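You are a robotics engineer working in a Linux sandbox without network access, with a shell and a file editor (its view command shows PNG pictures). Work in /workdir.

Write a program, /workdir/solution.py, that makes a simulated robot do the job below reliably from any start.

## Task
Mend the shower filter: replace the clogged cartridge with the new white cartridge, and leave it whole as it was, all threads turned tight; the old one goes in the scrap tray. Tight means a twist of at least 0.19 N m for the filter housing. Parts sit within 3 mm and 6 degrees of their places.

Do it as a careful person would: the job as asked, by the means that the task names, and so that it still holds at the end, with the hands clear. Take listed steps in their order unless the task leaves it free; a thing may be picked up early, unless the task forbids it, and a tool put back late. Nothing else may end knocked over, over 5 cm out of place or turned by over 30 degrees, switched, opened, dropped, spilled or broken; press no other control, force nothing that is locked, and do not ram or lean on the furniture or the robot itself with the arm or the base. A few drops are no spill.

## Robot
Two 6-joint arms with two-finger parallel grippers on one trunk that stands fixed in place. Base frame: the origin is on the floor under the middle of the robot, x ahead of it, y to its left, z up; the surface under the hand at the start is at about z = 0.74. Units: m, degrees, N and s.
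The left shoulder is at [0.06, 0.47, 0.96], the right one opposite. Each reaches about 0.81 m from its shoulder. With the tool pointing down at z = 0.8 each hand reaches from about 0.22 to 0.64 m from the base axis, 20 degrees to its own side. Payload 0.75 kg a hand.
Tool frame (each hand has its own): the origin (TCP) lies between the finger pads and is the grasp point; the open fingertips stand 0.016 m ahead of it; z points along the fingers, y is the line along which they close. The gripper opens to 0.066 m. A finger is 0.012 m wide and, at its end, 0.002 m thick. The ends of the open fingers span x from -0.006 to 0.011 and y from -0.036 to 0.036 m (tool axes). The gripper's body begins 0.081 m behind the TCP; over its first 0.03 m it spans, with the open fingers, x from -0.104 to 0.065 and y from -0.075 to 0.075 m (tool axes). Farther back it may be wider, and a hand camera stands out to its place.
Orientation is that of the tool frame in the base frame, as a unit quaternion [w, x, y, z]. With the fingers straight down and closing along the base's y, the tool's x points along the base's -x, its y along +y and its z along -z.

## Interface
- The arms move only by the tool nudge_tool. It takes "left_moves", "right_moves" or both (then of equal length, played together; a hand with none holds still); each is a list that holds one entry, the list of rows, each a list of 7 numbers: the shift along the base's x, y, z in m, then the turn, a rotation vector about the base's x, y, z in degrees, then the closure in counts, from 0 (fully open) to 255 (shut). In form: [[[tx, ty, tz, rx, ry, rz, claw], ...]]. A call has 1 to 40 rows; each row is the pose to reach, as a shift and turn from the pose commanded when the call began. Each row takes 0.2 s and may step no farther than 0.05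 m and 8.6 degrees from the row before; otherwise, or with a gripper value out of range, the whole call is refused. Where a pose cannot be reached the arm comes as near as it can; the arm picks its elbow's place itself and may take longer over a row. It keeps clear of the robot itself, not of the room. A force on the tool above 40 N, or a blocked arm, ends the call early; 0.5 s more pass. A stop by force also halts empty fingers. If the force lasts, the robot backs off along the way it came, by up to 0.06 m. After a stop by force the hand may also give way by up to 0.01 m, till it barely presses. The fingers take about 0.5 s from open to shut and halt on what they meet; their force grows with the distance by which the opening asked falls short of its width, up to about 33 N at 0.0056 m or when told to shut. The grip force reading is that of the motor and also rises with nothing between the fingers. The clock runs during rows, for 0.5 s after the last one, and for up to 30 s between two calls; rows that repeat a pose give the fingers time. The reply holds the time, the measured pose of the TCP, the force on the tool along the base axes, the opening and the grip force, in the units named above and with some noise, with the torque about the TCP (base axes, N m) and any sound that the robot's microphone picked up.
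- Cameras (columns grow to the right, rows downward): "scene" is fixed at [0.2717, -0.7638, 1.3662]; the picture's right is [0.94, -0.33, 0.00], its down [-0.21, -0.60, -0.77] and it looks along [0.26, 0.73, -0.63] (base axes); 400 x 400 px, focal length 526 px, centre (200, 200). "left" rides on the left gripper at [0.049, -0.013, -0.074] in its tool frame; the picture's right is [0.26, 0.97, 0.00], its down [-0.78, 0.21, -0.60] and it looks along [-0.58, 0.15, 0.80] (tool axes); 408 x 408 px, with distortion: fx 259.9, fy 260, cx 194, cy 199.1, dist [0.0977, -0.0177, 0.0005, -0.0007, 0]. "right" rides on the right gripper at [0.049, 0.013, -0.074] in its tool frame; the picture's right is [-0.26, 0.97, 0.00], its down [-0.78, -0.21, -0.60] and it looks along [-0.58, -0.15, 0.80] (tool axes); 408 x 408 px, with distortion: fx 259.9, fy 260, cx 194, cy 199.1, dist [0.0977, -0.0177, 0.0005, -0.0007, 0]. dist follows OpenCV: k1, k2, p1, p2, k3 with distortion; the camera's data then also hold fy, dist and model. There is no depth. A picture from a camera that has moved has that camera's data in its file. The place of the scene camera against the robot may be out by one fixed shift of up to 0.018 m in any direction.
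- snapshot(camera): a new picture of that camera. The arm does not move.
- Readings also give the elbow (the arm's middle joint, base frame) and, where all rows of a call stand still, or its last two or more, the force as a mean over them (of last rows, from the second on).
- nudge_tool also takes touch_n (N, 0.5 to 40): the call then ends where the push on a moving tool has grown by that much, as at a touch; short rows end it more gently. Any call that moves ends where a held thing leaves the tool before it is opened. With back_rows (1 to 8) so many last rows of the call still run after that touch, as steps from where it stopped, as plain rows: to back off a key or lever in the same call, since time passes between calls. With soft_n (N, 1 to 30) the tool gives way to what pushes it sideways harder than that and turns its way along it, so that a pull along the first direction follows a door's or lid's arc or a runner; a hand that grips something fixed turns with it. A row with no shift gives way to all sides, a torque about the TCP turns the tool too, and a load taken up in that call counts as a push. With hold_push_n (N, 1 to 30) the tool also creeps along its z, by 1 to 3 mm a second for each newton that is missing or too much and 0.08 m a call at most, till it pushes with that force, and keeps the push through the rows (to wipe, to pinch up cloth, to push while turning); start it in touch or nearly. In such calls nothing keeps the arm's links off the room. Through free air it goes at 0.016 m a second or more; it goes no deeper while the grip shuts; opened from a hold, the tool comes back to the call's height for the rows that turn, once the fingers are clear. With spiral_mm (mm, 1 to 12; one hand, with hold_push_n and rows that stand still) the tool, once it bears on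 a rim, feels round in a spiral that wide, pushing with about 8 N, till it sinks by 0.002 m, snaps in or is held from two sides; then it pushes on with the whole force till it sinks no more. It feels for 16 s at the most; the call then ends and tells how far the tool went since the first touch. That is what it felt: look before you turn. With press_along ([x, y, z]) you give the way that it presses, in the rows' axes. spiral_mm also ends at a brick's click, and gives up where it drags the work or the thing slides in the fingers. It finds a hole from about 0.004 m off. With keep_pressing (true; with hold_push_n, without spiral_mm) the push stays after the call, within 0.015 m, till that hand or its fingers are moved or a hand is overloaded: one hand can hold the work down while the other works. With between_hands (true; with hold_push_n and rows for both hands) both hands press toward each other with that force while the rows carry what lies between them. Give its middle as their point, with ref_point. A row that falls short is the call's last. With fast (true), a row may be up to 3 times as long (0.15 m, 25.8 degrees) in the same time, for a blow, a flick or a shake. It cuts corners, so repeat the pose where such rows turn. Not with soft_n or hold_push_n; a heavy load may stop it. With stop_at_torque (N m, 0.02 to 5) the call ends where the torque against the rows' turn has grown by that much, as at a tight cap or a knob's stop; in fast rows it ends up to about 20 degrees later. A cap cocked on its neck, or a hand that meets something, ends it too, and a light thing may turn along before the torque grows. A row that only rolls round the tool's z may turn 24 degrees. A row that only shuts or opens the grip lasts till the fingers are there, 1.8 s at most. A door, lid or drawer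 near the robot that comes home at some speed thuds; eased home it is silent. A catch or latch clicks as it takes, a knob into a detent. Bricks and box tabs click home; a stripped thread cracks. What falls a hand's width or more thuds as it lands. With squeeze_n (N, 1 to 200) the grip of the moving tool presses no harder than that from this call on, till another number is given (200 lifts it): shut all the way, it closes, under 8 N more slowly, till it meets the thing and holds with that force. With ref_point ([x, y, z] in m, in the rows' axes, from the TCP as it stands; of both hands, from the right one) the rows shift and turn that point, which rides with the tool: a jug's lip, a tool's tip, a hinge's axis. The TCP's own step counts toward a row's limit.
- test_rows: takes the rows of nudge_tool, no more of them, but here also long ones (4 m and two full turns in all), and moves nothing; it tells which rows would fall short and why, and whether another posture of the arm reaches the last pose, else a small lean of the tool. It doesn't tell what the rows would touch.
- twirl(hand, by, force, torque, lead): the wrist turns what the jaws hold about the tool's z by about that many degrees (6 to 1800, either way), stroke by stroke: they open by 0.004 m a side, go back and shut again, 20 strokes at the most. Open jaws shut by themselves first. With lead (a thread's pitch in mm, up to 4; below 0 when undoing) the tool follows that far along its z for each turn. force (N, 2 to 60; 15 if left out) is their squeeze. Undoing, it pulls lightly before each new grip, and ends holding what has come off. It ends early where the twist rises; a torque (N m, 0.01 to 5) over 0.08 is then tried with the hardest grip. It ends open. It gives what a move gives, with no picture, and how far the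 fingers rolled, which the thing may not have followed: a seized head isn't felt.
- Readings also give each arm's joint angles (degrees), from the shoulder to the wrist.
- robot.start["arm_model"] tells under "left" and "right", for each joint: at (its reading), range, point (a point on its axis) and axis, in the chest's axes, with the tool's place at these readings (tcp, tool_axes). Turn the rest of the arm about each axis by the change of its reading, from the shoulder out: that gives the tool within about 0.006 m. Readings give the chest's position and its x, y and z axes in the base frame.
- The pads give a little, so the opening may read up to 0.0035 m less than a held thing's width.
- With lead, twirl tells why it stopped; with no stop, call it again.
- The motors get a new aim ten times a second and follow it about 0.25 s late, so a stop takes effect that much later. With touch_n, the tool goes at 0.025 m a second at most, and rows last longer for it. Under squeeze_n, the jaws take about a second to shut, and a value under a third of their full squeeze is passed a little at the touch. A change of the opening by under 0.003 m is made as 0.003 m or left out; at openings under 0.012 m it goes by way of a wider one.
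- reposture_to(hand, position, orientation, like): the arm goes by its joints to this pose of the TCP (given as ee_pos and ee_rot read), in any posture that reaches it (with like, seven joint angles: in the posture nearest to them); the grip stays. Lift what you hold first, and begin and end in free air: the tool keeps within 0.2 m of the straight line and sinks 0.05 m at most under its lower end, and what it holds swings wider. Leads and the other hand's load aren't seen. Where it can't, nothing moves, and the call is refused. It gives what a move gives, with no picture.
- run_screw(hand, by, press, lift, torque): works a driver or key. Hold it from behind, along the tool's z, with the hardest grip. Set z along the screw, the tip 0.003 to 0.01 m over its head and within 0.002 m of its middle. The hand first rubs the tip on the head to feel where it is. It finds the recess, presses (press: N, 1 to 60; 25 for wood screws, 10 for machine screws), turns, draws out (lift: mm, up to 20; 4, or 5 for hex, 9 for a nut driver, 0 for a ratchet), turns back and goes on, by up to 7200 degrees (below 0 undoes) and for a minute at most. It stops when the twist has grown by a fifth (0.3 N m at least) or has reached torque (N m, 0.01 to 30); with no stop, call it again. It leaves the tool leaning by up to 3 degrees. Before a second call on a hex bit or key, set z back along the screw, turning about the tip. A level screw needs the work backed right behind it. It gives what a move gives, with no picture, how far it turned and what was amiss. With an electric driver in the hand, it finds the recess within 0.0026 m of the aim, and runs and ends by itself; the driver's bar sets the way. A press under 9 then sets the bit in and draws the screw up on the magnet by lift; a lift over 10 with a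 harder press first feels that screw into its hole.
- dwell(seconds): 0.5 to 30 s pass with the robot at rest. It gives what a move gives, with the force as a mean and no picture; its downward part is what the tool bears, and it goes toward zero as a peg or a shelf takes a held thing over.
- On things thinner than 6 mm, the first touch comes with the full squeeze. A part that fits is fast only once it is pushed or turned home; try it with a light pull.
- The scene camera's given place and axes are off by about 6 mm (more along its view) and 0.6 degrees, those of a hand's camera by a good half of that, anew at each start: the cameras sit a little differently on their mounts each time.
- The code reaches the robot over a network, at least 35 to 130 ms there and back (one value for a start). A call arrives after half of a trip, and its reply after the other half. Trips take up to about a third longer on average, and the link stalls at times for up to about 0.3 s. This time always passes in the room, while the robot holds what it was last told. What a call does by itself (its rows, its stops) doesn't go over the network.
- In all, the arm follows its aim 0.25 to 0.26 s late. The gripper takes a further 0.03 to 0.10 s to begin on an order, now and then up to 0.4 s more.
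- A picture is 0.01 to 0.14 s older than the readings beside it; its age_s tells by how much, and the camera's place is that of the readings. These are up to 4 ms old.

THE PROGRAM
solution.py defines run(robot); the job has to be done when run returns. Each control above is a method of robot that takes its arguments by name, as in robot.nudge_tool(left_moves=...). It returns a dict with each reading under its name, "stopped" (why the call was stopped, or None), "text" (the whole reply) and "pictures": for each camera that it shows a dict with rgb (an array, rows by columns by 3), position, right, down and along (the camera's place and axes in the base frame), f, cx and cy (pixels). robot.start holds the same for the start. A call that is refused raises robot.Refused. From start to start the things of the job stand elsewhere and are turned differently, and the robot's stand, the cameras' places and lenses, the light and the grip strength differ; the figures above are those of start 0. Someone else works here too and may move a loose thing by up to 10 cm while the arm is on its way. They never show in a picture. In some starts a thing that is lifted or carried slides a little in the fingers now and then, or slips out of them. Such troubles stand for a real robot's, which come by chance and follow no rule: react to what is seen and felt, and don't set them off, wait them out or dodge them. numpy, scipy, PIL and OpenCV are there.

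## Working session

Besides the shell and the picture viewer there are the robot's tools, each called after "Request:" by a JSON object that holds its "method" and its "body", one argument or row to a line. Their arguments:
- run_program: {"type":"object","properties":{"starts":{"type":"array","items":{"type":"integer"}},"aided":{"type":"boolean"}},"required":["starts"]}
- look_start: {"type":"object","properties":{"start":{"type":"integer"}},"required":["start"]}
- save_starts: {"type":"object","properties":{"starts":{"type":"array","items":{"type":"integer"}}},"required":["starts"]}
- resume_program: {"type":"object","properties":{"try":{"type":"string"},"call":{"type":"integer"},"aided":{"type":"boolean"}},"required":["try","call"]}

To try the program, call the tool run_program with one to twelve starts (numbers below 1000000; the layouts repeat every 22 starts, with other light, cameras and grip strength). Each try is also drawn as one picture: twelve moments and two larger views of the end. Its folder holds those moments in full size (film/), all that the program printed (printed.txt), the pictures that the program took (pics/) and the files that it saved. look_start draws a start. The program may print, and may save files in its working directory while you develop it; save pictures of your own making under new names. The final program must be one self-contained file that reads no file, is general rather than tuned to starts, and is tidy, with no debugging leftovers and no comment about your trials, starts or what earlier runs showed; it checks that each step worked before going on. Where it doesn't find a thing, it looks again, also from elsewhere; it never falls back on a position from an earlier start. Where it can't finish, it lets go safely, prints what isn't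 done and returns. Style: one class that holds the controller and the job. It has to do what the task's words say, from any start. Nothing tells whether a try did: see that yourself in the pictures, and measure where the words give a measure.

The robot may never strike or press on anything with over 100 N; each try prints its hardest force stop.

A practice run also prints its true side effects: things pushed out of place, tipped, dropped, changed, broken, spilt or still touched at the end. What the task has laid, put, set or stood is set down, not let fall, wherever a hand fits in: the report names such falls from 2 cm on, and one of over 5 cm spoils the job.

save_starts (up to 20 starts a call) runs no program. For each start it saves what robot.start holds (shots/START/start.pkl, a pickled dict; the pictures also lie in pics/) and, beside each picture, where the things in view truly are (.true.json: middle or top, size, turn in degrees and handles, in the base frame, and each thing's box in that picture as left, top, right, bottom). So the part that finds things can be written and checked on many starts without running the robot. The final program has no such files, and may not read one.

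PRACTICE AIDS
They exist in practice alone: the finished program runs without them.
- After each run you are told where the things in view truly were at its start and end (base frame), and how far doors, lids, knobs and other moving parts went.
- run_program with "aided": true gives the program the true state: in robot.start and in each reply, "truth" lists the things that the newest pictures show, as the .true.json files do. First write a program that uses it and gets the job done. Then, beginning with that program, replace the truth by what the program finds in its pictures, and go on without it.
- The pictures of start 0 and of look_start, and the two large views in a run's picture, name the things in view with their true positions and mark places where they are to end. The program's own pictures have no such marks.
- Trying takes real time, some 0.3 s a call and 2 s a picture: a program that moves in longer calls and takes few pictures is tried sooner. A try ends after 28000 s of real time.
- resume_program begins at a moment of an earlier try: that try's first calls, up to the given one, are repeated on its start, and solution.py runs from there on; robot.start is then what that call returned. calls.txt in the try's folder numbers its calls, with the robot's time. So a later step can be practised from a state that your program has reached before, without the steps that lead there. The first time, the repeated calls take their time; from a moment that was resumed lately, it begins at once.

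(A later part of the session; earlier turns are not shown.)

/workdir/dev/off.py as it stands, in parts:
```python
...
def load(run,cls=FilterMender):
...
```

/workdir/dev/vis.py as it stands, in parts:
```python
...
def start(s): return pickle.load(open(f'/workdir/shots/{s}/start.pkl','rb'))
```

```bash
cd /workdir/runs; c(){ awk -v a=$2 -v b=$3 '$1>=a && $1<=b' $1/dbg.txt | grep -v " tw " | cut -c1-175; }; echo == 26; c 020_start26 325 412; echo == 35; c 020_start35 330 390; echo == 32; c 020_start32 355 446
```

```text
== 26
325     spot clogged 1 [420.7   2.7 765.7] [0.79 0.89] err [-9.3  4.7  0.7]
325 CHECKPOINT 325
325 scrap
327  pick_up left clogged [503.6 222.6 769. ]
327   take left clogged -52.330 10
331      spot clogged 1 None [0.02 0.  ] 
331    search left clogged
344       spot clogged 4 None [0.22 0.  ] 
344       spot clogged 4 [532.2   4.1 773.6] [0.71 0.83] err [20.2 12.1  8.6]
344    !! take InterruptedError the clogged part was not where it had been
344   !! pick_up InterruptedError the clogged part was not where it had been
344  !! scrap InterruptedError the clogged part was not where it had been
344 PRINT Setback: the clogged part was not where it had been
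344 recover
344 CHECKPOINT 344
344 scrap
345  find_tray
370  pick_up left clogged [503.8 221.1 769.8]
370   take left clogged -44.605 25
372    >> nudge_tool ["left hand out of reach, approached as far as the arm can: row 5 (row 5: the arm can't take that pose from this posture; short by 0.008 m and 0.0 degrees
373    >> nudge_tool ["left hand out of reach, approached as far as the arm can: row 2 (row 2: the arm would meet the robot's body; short by 0.034 m and 4.0 degrees)"]
374      spot clogged 1 [532.1   2.4 773.6] [0.5  0.51] err [20.1 10.4  8.6]
375    >> nudge_tool ["left hand out of reach, approached as far as the arm can: row 1 (row 1: the arm would meet the robot's body; short by 0.003 m and 0.0 degrees)"]
376    >> nudge_tool ["left hand out of reach, approached as far as the arm can: row 1 (row 1: the arm can't take that pose from this posture; short by 0.04 m and 4.0 degrees)
378      spot clogged 1 None [0.19 0.  ] 
378    search left clogged
380    >> nudge_tool ['left hand out of reach, approached as far as the arm can: row 8 (row 8: joint 2 at its end (1 is at the shoulder); short by 0.004 m and 2.0 degrees)']
381    >> nudge_tool ['left hand out of reach, approached as far as the arm can: row 1 (row 1: joint 2 at its end (1 is at the shoulder); short by 0.017 m and 8.0 degrees)']
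383    >> nudge_tool ['left hand out of reach, approached as far as the arm can: row 7 (row 7: joint 5 at its end (1 is at the shoulder); short by 0.008 m and 8.0 degrees)']
384    >> nudge_tool ['left hand out of reach, approached as far as the arm can: row 1 (row 1: joint 5 at its end (1 is at the shoulder); short by 0.006 m and 7.0 degrees)']
385    >> nudge_tool ['left hand out of reach, approached as far as the arm can: row 1 (row 1: joint 5 at its end (1 is at the shoulder); short by 0.006 m and 7.0 degrees)']
387    >> nudge_tool ['left hand out of reach, approached as far as the arm can: row 1 (row 1: joint 5 at its end (1 is at the shoulder); short by 0.044 m and 1.0 degrees)']
388    >> nudge_tool ['left hand out of reach, approached as far as the arm can: row 10 (row 10: joint 5 at its end (1 is at the shoulder); short by 0.006 m and 4.0 degrees)']
391    >> nudge_tool ['left hand out of reach, approached as far as the arm can: row 6 (row 6: joint 5 at its end (1 is at the shoulder); short by 0.011 m and 8.0 degrees)']
392       spot clogged 4 None [0. 0.] 
392       spot clogged 4 None [0.19 0.  ] 
394    >> nudge_tool ["left hand out of reach, approached as far as the arm can: row 21 (row 21: the arm can't take that pose from this posture; short by 0.002 m and 6.0 degre
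395    >> nudge_tool ["left hand out of reach, approached as far as the arm can: row 1 (row 1: the arm can't take that pose from this posture; short by 0.004 m and 1.0 degrees
396    >> nudge_tool ["left hand out of reach, approached as far as the arm can: row 2 (row 2: the arm can't take that pose from this posture; short by 0.024 m and 8.0 degrees
398    >> nudge_tool ["left hand out of reach, approached as far as the arm can: row 7 (row 7: the arm would meet the robot's body; short by 0.028 m and 6.0 degrees)"]
399    >> nudge_tool ["left hand out of reach, approached as far as the arm can: row 3 (row 3: the arm would meet the robot's body; short by 0.02 m and 4.0 degrees)"]
402    >> nudge_tool ["left hand out of reach, approached as far as the arm can: row 4 (row 4: the arm would meet the robot's body; short by 0.018 m and 2.0 degrees)"]
404    >> nudge_tool ["left hand out of reach, approached as far as the arm can: row 3 (row 3: the arm would meet the robot's body; short by 0.024 m and 7.0 degrees)"]
405    >> nudge_tool ["left hand out of reach, approached as far as the arm can: row 1 (row 1: the arm would meet the robot's body; short by 0.023 m and 8.0 degrees)"]
408    >> nudge_tool ['left hand out of reach, approached as far as the arm can: row 7 (row 7: joint 5 at its end (1 is at the shoulder); short by 0.011 m and 8.0 degrees)']
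411    >> nudge_tool ['stops so far: 1, the hardest at 41 N', 'stopped in row 8 (left hand): the force on the tool passed its limit at 41 N (the readings are from after the st
411     !! search InterruptedError stopped in row 8 (left hand): the force on the tool passed its limit at 41 N (the readings are from after the stop); the commanded pose is n
411    !! take InterruptedError stopped in row 8 (left hand): the force on the tool passed its limit at 41 N (the readings are from after the stop); the commanded pose is now 
411   !! pick_up InterruptedError stopped in row 8 (left hand): the force on the tool passed its limit at 41 N (the readings are from after the stop); the commanded pose is no
411  !! scrap InterruptedError stopped in row 8 (left hand): the force on the tool passed its limit at 41 N (the readings are from after the stop); the commanded pose is now t
411 PRINT Setback: stopped in row 8 (left hand): the force on the tool passed its limit at 41 N (the readings are from after the stop); the commanded pose is now the measured 
411 recover
411  release left
412    >> nudge_tool ["left hand out of reach, approached as far as the arm can: row 8 (row 8: the arm would meet the robot's body; short by 0.005 m and 1.0 degrees)", 'stops 
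412   !! release InterruptedError stopped in row 8 (left hand): the force on the tool passed its limit at 40 N (the readings are from after the stop); the commanded pose is no
412  !! recover InterruptedError stopped in row 8 (left hand): the force on the tool passed its limit at 40 N (the readings are from after the stop); the commanded pose is now
412 PRINT Setback: stopped in row 8 (left hand): the force on the tool passed its limit at 40 N (the readings are from after the stop); the commanded pose is now the measured 
412 recover
412  release left
== 35
331      spot clogged 1 None [0.15 0.  ] 
331    search left clogged
343       spot clogged 4 None [0.17 0.  ] 
343       spot clogged 4 [277.9 -19.  765.5] [0.78 0.75] err [-1.1 -1.   0.5]
343    !! take InterruptedError the clogged part was not where it had been
343   !! pick_up InterruptedError the clogged part was not where it had been
343  !! scrap InterruptedError the clogged part was not where it had been
343 PRINT Setback: the clogged part was not where it had been
343 recover
343 CHECKPOINT 343
343 scrap
344  find_tray
369  pick_up left clogged [384.3  29.7 769.5]
369   take left clogged -65.985 0
371    >> nudge_tool ["left hand out of reach, approached as far as the arm can: row 1 (row 1: the arm would meet the robot's body; short by 0.01 m and 1.0 degrees)"]
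372      spot clogged 1 [277.9 -18.5 767.8] [0.86 0.85] err [-1.1 -0.5  2.8]
374    >> nudge_tool ["left hand out of reach, approached as far as the arm can: row 1 (row 1: the arm would meet the robot's body; short by 0.036 m and 2.0 degrees)"]
375    >> nudge_tool ["left hand out of reach, approached as far as the arm can: row 1 (row 1: the arm would meet the robot's body; short by 0.04 m and 2.0 degrees)"]
376      spot clogged 1 [277.2 -17.6 768.2] [0.86 0.89] err [-1.8  0.4  3.2]
378    >> nudge_tool ["left hand out of reach, approached as far as the arm can: row 1 (row 1: the arm would meet the robot's body; short by 0.035 m and 1.0 degrees)"]
379    >> nudge_tool ["left hand out of reach, approached as far as the arm can: row 1 (row 1: the arm would meet the robot's body; short by 0.036 m and 2.0 degrees)"]
380    >> nudge_tool ["left hand out of reach, approached as far as the arm can: row 1 (row 1: the arm would meet the robot's body; short by 0.033 m and 2.0 degrees)"]
381    >> nudge_tool ["left hand out of reach, approached as far as the arm can: row 1 (row 1: the arm would meet the robot's body; short by 0.042 m and 4.0 degrees)"]
384    >> nudge_tool ['left hand out of reach, approached as far as the arm can: row 3 (row 3: the arm is stretched; short by 0.006 m and 0.0 degrees)']
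385    >> nudge_tool ['left hand out of reach, approached as far as the arm can: row 1 (row 1: the arm is stretched; short by 0.041 m and 1.0 degrees)']
386    >> nudge_tool ['left hand out of reach, approached as far as the arm can: row 1 (row 1: the arm is stretched; short by 0.039 m and 2.0 degrees)']
387    >> nudge_tool ['left hand out of reach, approached as far as the arm can: row 1 (row 1: the arm is stretched; short by 0.043 m and 3.0 degrees)']
388    >> nudge_tool ['left hand out of reach, approached as far as the arm can: row 1 (row 1: the arm is stretched; short by 0.01 m and 1.0 degrees)']
389    >> nudge_tool ['stops so far: 1, the hardest at 47 N', 'stopped in row 8 (left hand): the force on the tool passed its limit at 47 N (the readings are from after the st
389    !! take InterruptedError stopped in row 8 (left hand): the force on the tool passed its limit at 47 N (the readings are from after the stop); the commanded pose is now 
389   !! pick_up InterruptedError stopped in row 8 (left hand): the force on the tool passed its limit at 47 N (the readings are from after the stop); the commanded pose is no
389  !! scrap InterruptedError stopped in row 8 (left hand): the force on the tool passed its limit at 47 N (the readings are from after the stop); the commanded pose is now t
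389 PRINT Setback: stopped in row 8 (left hand): the force on the tool passed its limit at 47 N (the readings are from after the stop); the commanded pose is now the measured 
389 recover
389  release left
390    >> nudge_tool ["left hand out of reach, approached as far as the arm can: row 2 (row 2: the arm would meet the robot's body; short by 0.014 m and 2.0 degrees)", 'stops 
== 32
355  pick_up left clogged [381.5  87.6 769. ]
355   take left clogged -61.615 10
358      spot clogged 1 [360.7 -73.  774.3] [0.52 0.69] err [ 7.7 -6.   9.3]
362      spot clogged 1 [357.7 -67.6 769.6] [0.71 0.86] err [ 4.7 -0.6  4.6]
362    !! take InterruptedError the clogged part has moved by 0.006 m
362   !! pick_up InterruptedError the clogged part has moved by 0.006 m
362  !! scrap InterruptedError the clogged part has moved by 0.006 m
362 PRINT Setback: the clogged part has moved by 0.006 m
362 recover
362  release left
366 CHECKPOINT 366
366 scrap
367  find_tray
392  pick_up left clogged [381.3  88.  769.4]
392   take left clogged -61.034 10
394    >> nudge_tool ["left hand out of reach, approached as far as the arm can: row 4 (row 4: the arm would meet the robot's body; short by 0.009 m and 0.0 degrees)"]
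395      spot clogged 1 [354.  -60.8 770. ] [0.81 0.75] err [1.  6.2 5. ]
397    >> nudge_tool ["left hand out of reach, approached as far as the arm can: row 1 (row 1: the arm would meet the robot's body; short by 0.01 m and 0.0 degrees)"]
398    >> nudge_tool ["left hand out of reach, approached as far as the arm can: row 1 (row 1: the arm would meet the robot's body; short by 0.04 m and 0.0 degrees)"]
399      spot clogged 1 [353.3 -59.6 770.2] [0.82 0.76] err [0.3 7.4 5.2]
401    >> nudge_tool ["left hand out of reach, approached as far as the arm can: row 1 (row 1: the arm would meet the robot's body; short by 0.043 m and 0.0 degrees)"]
405    >> nudge_tool ['left hand out of reach, approached as far as the arm can: row 2 (row 2: the arm is stretched; short by 0.005 m and 0.0 degrees)']
406    >> nudge_tool ['left hand out of reach, approached as far as the arm can: row 1 (row 1: the arm is stretched; short by 0.011 m and 0.0 degrees)']
407    >> nudge_tool ['left hand out of reach, approached as far as the arm can: row 1 (row 1: the arm is stretched; short by 0.042 m and 1.0 degrees)']
408    >> nudge_tool ['left hand out of reach, approached as far as the arm can: row 1 (row 1: the arm is stretched; short by 0.043 m and 1.0 degrees)']
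409    >> nudge_tool ['left hand out of reach, approached as far as the arm can: row 1 (row 1: the arm is stretched; short by 0.045 m and 2.0 degrees)']
410    >> nudge_tool ['left hand out of reach, approached as far as the arm can: row 1 (row 1: the arm is stretched; short by 0.035 m and 2.0 degrees)']
411    >> nudge_tool ['left hand out of reach, approached as far as the arm can: row 4 (row 4: the arm is stretched; short by 0.038 m and 3.0 degrees)']
412    >> nudge_tool ['stops so far: 1, the hardest at 52 N', 'stopped in row 7 (left hand): the force on the tool passed its limit at 52 N (the readings are from after the st
412    !! take InterruptedError stopped in row 7 (left hand): the force on the tool passed its limit at 52 N (the readings are from after the stop); the commanded pose is now 
412   !! pick_up InterruptedError stopped in row 7 (left hand): the force on the tool passed its limit at 52 N (the readings are from after the stop); the commanded pose is no
412  !! scrap InterruptedError stopped in row 7 (left hand): the force on the tool passed its limit at 52 N (the readings are from after the stop); the commanded pose is now t
412 PRINT Setback: stopped in row 7 (left hand): the force on the tool passed its limit at 52 N (the readings are from after the stop); the commanded pose is now the measured 
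412 recover
412  release left
413    >> nudge_tool ["left hand out of reach, approached as far as the arm can: row 5 (row 5: the arm would meet the robot's body; short by 0.041 m and 2.0 degrees)", 'stops 
414    >> nudge_tool ["left hand out of reach, approached as far as the arm can: row 1 (row 1: the arm would meet the robot's body; short by 0.042 m and 1.0 degrees)", 'stops 
415    >> nudge_tool ['stops so far: 1, the hardest at 52 N']
416    >> nudge_tool ["left hand out of reach, approached as far as the arm can: row 1 (row 1: the arm would meet the robot's body; short by 0.006 m and 0.0 degrees)", 'stops 
416 CHECKPOINT 416
416 scrap
417    >> nudge_tool ['stops so far: 1, the hardest at 52 N']
417  find_tray
418    >> nudge_tool ["left hand out of reach, approached as far as the arm can: row 1 (row 1: the arm would meet the robot's body; short by 0.021 m and 3.0 degrees)", 'stops 
419    >> nudge_tool ['stops so far: 1, the hardest at 52 N']
420    >> nudge_tool ['stops so far: 1, the hardest at 52 N']
422    >> nudge_tool ['stops so far: 1, the hardest at 52 N']
423    >> nudge_tool ['stops so far: 1, the hardest at 52 N']
425    >> nudge_tool ['stops so far: 1, the hardest at 52 N']
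426    >> nudge_tool ['stops so far: 1, the hardest at 52 N']
428    >> nudge_tool ['stops so far: 1, the hardest at 52 N']
429    >> nudge_tool ['stops so far: 1, the hardest at 52 N']
431    >> nudge_tool ['stops so far: 1, the hardest at 52 N']
432    >> nudge_tool ['stops so far: 1, the hardest at 52 N']
434    >> nudge_tool ['stops so far: 1, the hardest at 52 N']
435    >> nudge_tool ['stops so far: 1, the hardest at 52 N']
437    >> nudge_tool ['left hand out of reach, approached as far as the arm can: row 6 (row 6: the arm is stretched; short by 0.017 m and 3.0 degrees)', 'stops so far: 1, the 
438    >> nudge_tool ['left hand out of reach, approached as far as the arm can: row 1 (row 1: the arm is stretched; short by 0.014 m and 8.0 degrees)', 'stops so far: 1, the 
440    >> nudge_tool ['stops so far: 1, the hardest at 52 N']
441    >> nudge_tool ['left hand out of reach, approached as far as the arm can: row 9 (row 9: the arm is stretched; short by 0.014 m and 2.0 degrees)', 'stops so far: 1, the 
442  pick_up left clogged [364.  199.8 769.4]
442   take left clogged -61.035 10
443    >> nudge_tool ['left hand out of reach, approached as far as the arm can: row 2 (row 2: the arm is stretched; short by 0.007 m and 3.0 degrees)', 'stops so far: 1, the 
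444    >> nudge_tool ['stops so far: 1, the hardest at 52 N']
445      spot clogged 1 [369.9 -94.7 770.4] [0.43 0.44] err [ 16.9 -27.7   5.4]
445    !! take InterruptedError the clogged part has moved by 0.039 m
445   !! pick_up InterruptedError the clogged part has moved by 0.039 m
445  !! scrap InterruptedError the clogged part has moved by 0.039 m
445 PRINT Setback: the clogged part has moved by 0.039 m
445 recover
445  release left
446    >> nudge_tool ['stops so far: 1, the hardest at 52 N']
```

View /workdir/runs/020_start26/film.png

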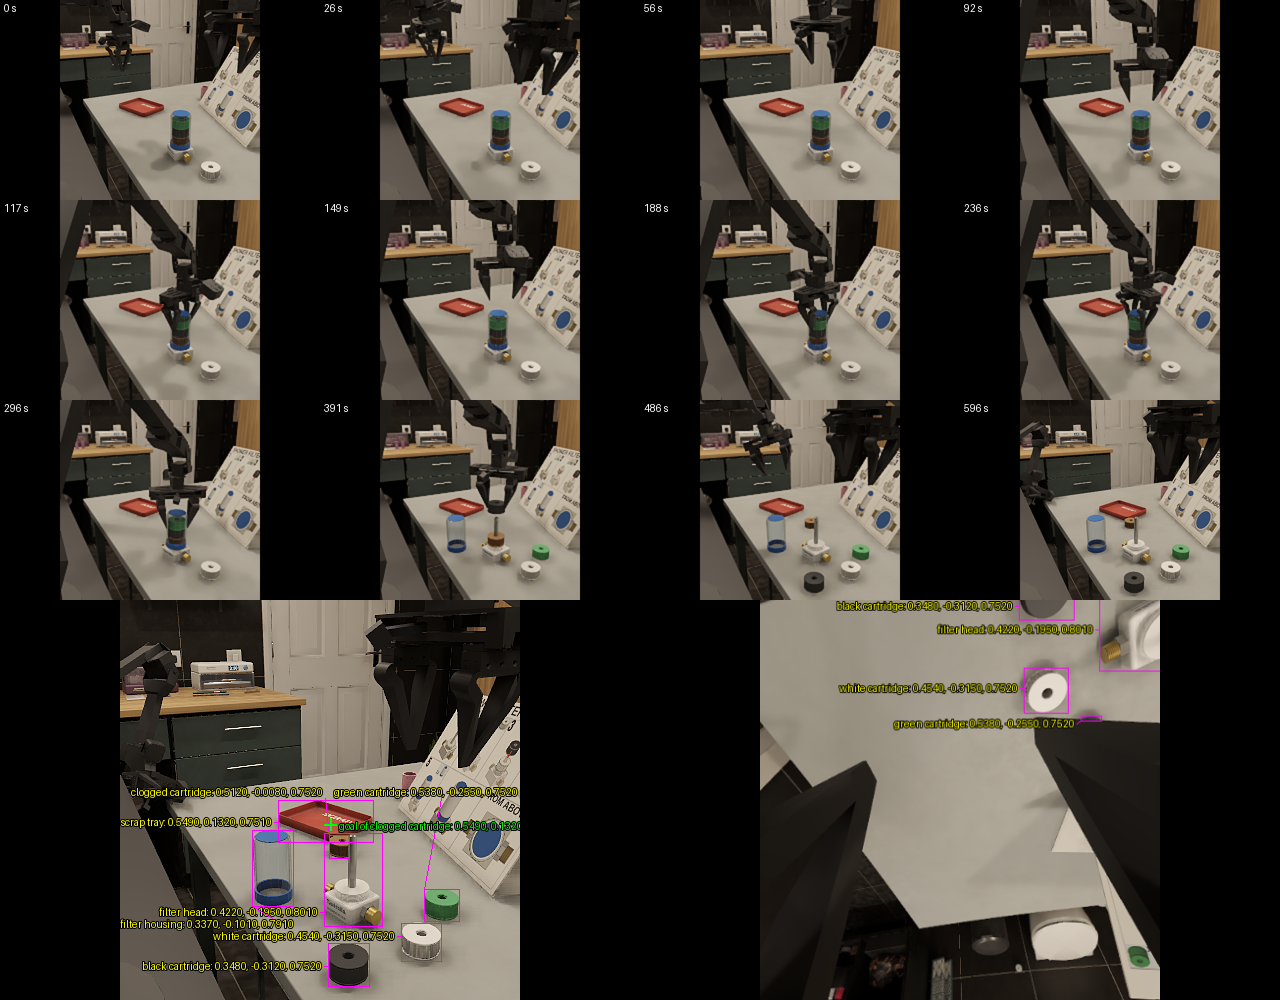

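```bash
cd /workdir/dev; cat > jl.py <<'EOF'
import sys,pickle,numpy as np
run,h,a,b=sys.argv[1],sys.argv[2],int(sys.argv[3]),int(sys.argv[4])
log=pickle.load(open(f'/workdir/runs/{run}/log.pkl','rb')); base=int(sys.argv[5]) if len(sys.argv)>5 else 0
for k in range(a,b+1):
    n,r=log[k-base]
    if h+'_ee_pos' not in r: continue
    rows=r.get('_kw',{}).get(h+'_moves',[[]])[0]
    print(k,n[:5],len(rows),np.round(rows[-1],3) if rows else '',r[h+'_ee_pos'],r[h+'_joint angles'],r[h+'_contact_force'],[l[:150] for l in r['text'].split('\n') if 'reach' in l])
EOF
python jl.py 020_start35 left 362 376; python jl.py 020_start35 left 22 30;  python jl.py 020_start35 left 326 334; python -c "
from vis import *
m=start(0)['arm_model']['left']; print(m['range'])"
```

```text
362 nudge 1 [ 0.001  0.002  0.005 -0.078 -0.285 -0.082  0.   ] [0.3582, 0.0193, 0.9602] [52.8, 38.9, 0.0, 50.9, 10.0, 88.8, 8.3] [-5.6, 7.4, -3.5] []
364 nudge 9 [-5.0000e-02 -2.4000e-02  6.1000e-02  1.2062e+01 -1.2938e+01  4.6092e+01
  0.0000e+00] [0.3109, -0.0057, 1.023] [65.9, 49.4, 0.0, 19.2, -11.0, 113.7, 62.3] [-2.4, 7.4, -2.3] []
365 nudge 1 [ 0.002 -0.    -0.007  0.683  0.27   0.361  0.   ] [0.3115, -0.0063, 1.0132] [65.9, 49.5, 0.0, 21.1, -11.0, 112.6, 62.9] [4.5, -7.7, 2.3] []
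367 nudge 7 [-5.0000e-03 -2.0000e-03 -5.2000e-02 -1.7932e+01 -1.1495e+01 -2.7164e+01
  0.0000e+00] [0.3058, -0.0072, 0.9567] [65.9, 23.1, 0.0, 80.8, -10.2, 55.1, 45.8] [4.6, -10.2, 0.9] []
368 nudge 1 [-0.023  0.037 -0.008 -1.291  0.225 -1.649  0.   ] [0.2844, 0.0281, 0.953] [65.8, 14.8, 0.0, 94.6, -9.2, 48.0, 44.8] [2.5, -7.8, -1.0] []
370 nudge 11 [-4.0000e-02  2.5000e-02 -1.4700e-01  2.3828e+01  4.0610e+00 -5.0227e+01
  0.0000e+00] [0.2458, 0.0552, 0.8181] [65.8, 29.6, 0.0, 95.9, 0.1, 51.5, -11.2] [0.3, -0.6, 1.8] []
371 nudge 3 [-0.051  0.115 -0.023  2.14   1.344 11.548  0.   ] [0.2318, 0.0865, 0.8026] [65.9, 27.4, 0.0, 103.6, -0.2, 48.2, -8.2] [4.1, -6.6, -3.3] ["left hand out of reach, approached as far as the arm can: row 1 (row 1: the arm would meet the robot's body; short by 0.01 m and 1.0 degrees)"]
373 nudge 2 [ 0.003 -0.003  0.003 -0.428 -0.194 -0.05   0.   ] [0.2324, 0.0867, 0.8033] [65.9, 27.2, 0.0, 103.7, -0.3, 48.2, -8.0] [1.0, -1.7, -4.3] []
374 nudge 6 [-0.071  0.16  -0.031  1.263  0.683  7.907  0.   ] [0.2308, 0.0908, 0.8056] [65.9, 26.2, 0.0, 105.1, -0.3, 47.4, -7.6] [3.9, -7.4, -2.3] ["left hand out of reach, approached as far as the arm can: row 1 (row 1: the arm would meet the robot's body; short by 0.036 m and 2.0 degrees)"]
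375 nudge 5 [-0.082  0.183 -0.016  0.775  0.28   7.794  0.   ] [0.2307, 0.091, 0.8056] [65.9, 26.2, 0.0, 105.1, -0.3, 47.4, -7.6] [3.8, -7.8, -2.0] ["left hand out of reach, approached as far as the arm can: row 1 (row 1: the arm would meet the robot's body; short by 0.04 m and 2.0 degrees)"]
22 nudge 9 [-5.0000e-02 -2.4000e-02  6.1000e-02  1.2264e+01 -1.2939e+01  4.6033e+01
  0.0000e+00] [0.3114, -0.0065, 1.0184] [65.8, 49.6, 0.0, 19.6, -10.6, 113.3, 61.8] [4.2, -7.1, 0.6] []
23 nudge 1 [ 0.001  0.002 -0.001  0.55   0.001  0.534  0.   ] [0.3118, -0.0048, 1.0155] [65.8, 49.6, 0.0, 20.3, -11.0, 113.3, 62.0] [0.6, -0.5, -1.3] []
25 nudge 7 [-6.0000e-03 -1.0000e-03 -5.3000e-02 -1.7887e+01 -1.1547e+01 -2.7177e+01
  0.0000e+00] [0.3048, -0.0042, 0.9613] [65.7, 22.2, 0.0, 81.3, -9.8, 55.3, 45.1] [3.7, -10.2, -0.2] []
26 nudge 2 [-0.023  0.038 -0.013 -1.118  0.308 -1.137  0.   ] [0.2837, 0.0338, 0.9513] [65.7, 14.0, 0.0, 96.0, -9.5, 47.5, 45.0] [2.9, -7.5, 0.3] []
28 nudge 15 [ 0.146  0.248  0.189 14.747 15.402 15.141  0.   ] [0.4346, 0.2771, 1.1435] [27.5, 13.9, 0.0, 55.5, -0.5, 107.5, 16.8] [9.3, -4.5, 5.9] []
29 nudge 0  [0.434, 0.2776, 1.1431] [27.5, 13.7, 0.0, 55.7, -0.5, 107.5, 16.8] [8.0, -4.1, 3.9] []
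30 nudge 0  [0.4338, 0.2777, 1.1432] [27.5, 13.7, 0.0, 55.8, -0.5, 107.5, 16.8] [6.5, -3.3, 2.9] []
327 nudge 0  [0.4309, 0.2789, 1.1481] [27.4, 12.9, 0.0, 56.0, -0.4, 107.6, 16.7] [-0.3, 0.4, -0.5] []
328 nudge 0  [0.4309, 0.2789, 1.1481] [27.4, 12.9, 0.0, 56.0, -0.4, 107.6, 16.7] [0.2, 0.5, 0.6] []
329 nudge 17 [ -0.134  -0.336  -0.33    3.506   2.442 -55.69    0.   ] [0.2935, -0.0483, 0.8017] [65.7, 57.2, 0.0, 46.4, 0.0, 78.5, -0.1] [7.0, -15.9, -2.9] []
330 nudge 1 [ 0.012 -0.023  0.015 -1.421 -0.81   0.478  0.   ] [0.3049, -0.0738, 0.8296] [65.7, 62.9, 0.0, 29.8, 0.0, 86.5, -0.1] [-6.2, 12.1, -0.2] []
332 nudge 16 [ 2.0000e-02  7.6000e-02  1.4900e-01  1.3330e+00 -6.1310e+00 -9.9889e+01
  0.0000e+00] [0.3266, -0.0023, 0.9685] [60.7, 38.6, 0.0, 49.3, -0.3, 89.5, -105.0] [6.3, -11.0, 1.9] []
333 nudge 1 [-0.005  0.006  0.01  -0.906 -0.536  0.092  0.   ] [0.3225, 0.0035, 0.9795] [60.6, 35.8, 0.0, 52.2, -0.1, 88.6, -105.1] [7.5, -12.9, 1.9] []
[[-175.0, 175.0], [-104.0, 70.0], [0.0, 0.0], [2.0, 178.0], [-175.0, 175.0], [-105.0, 126.0], [-175.0, 175.0]]
```

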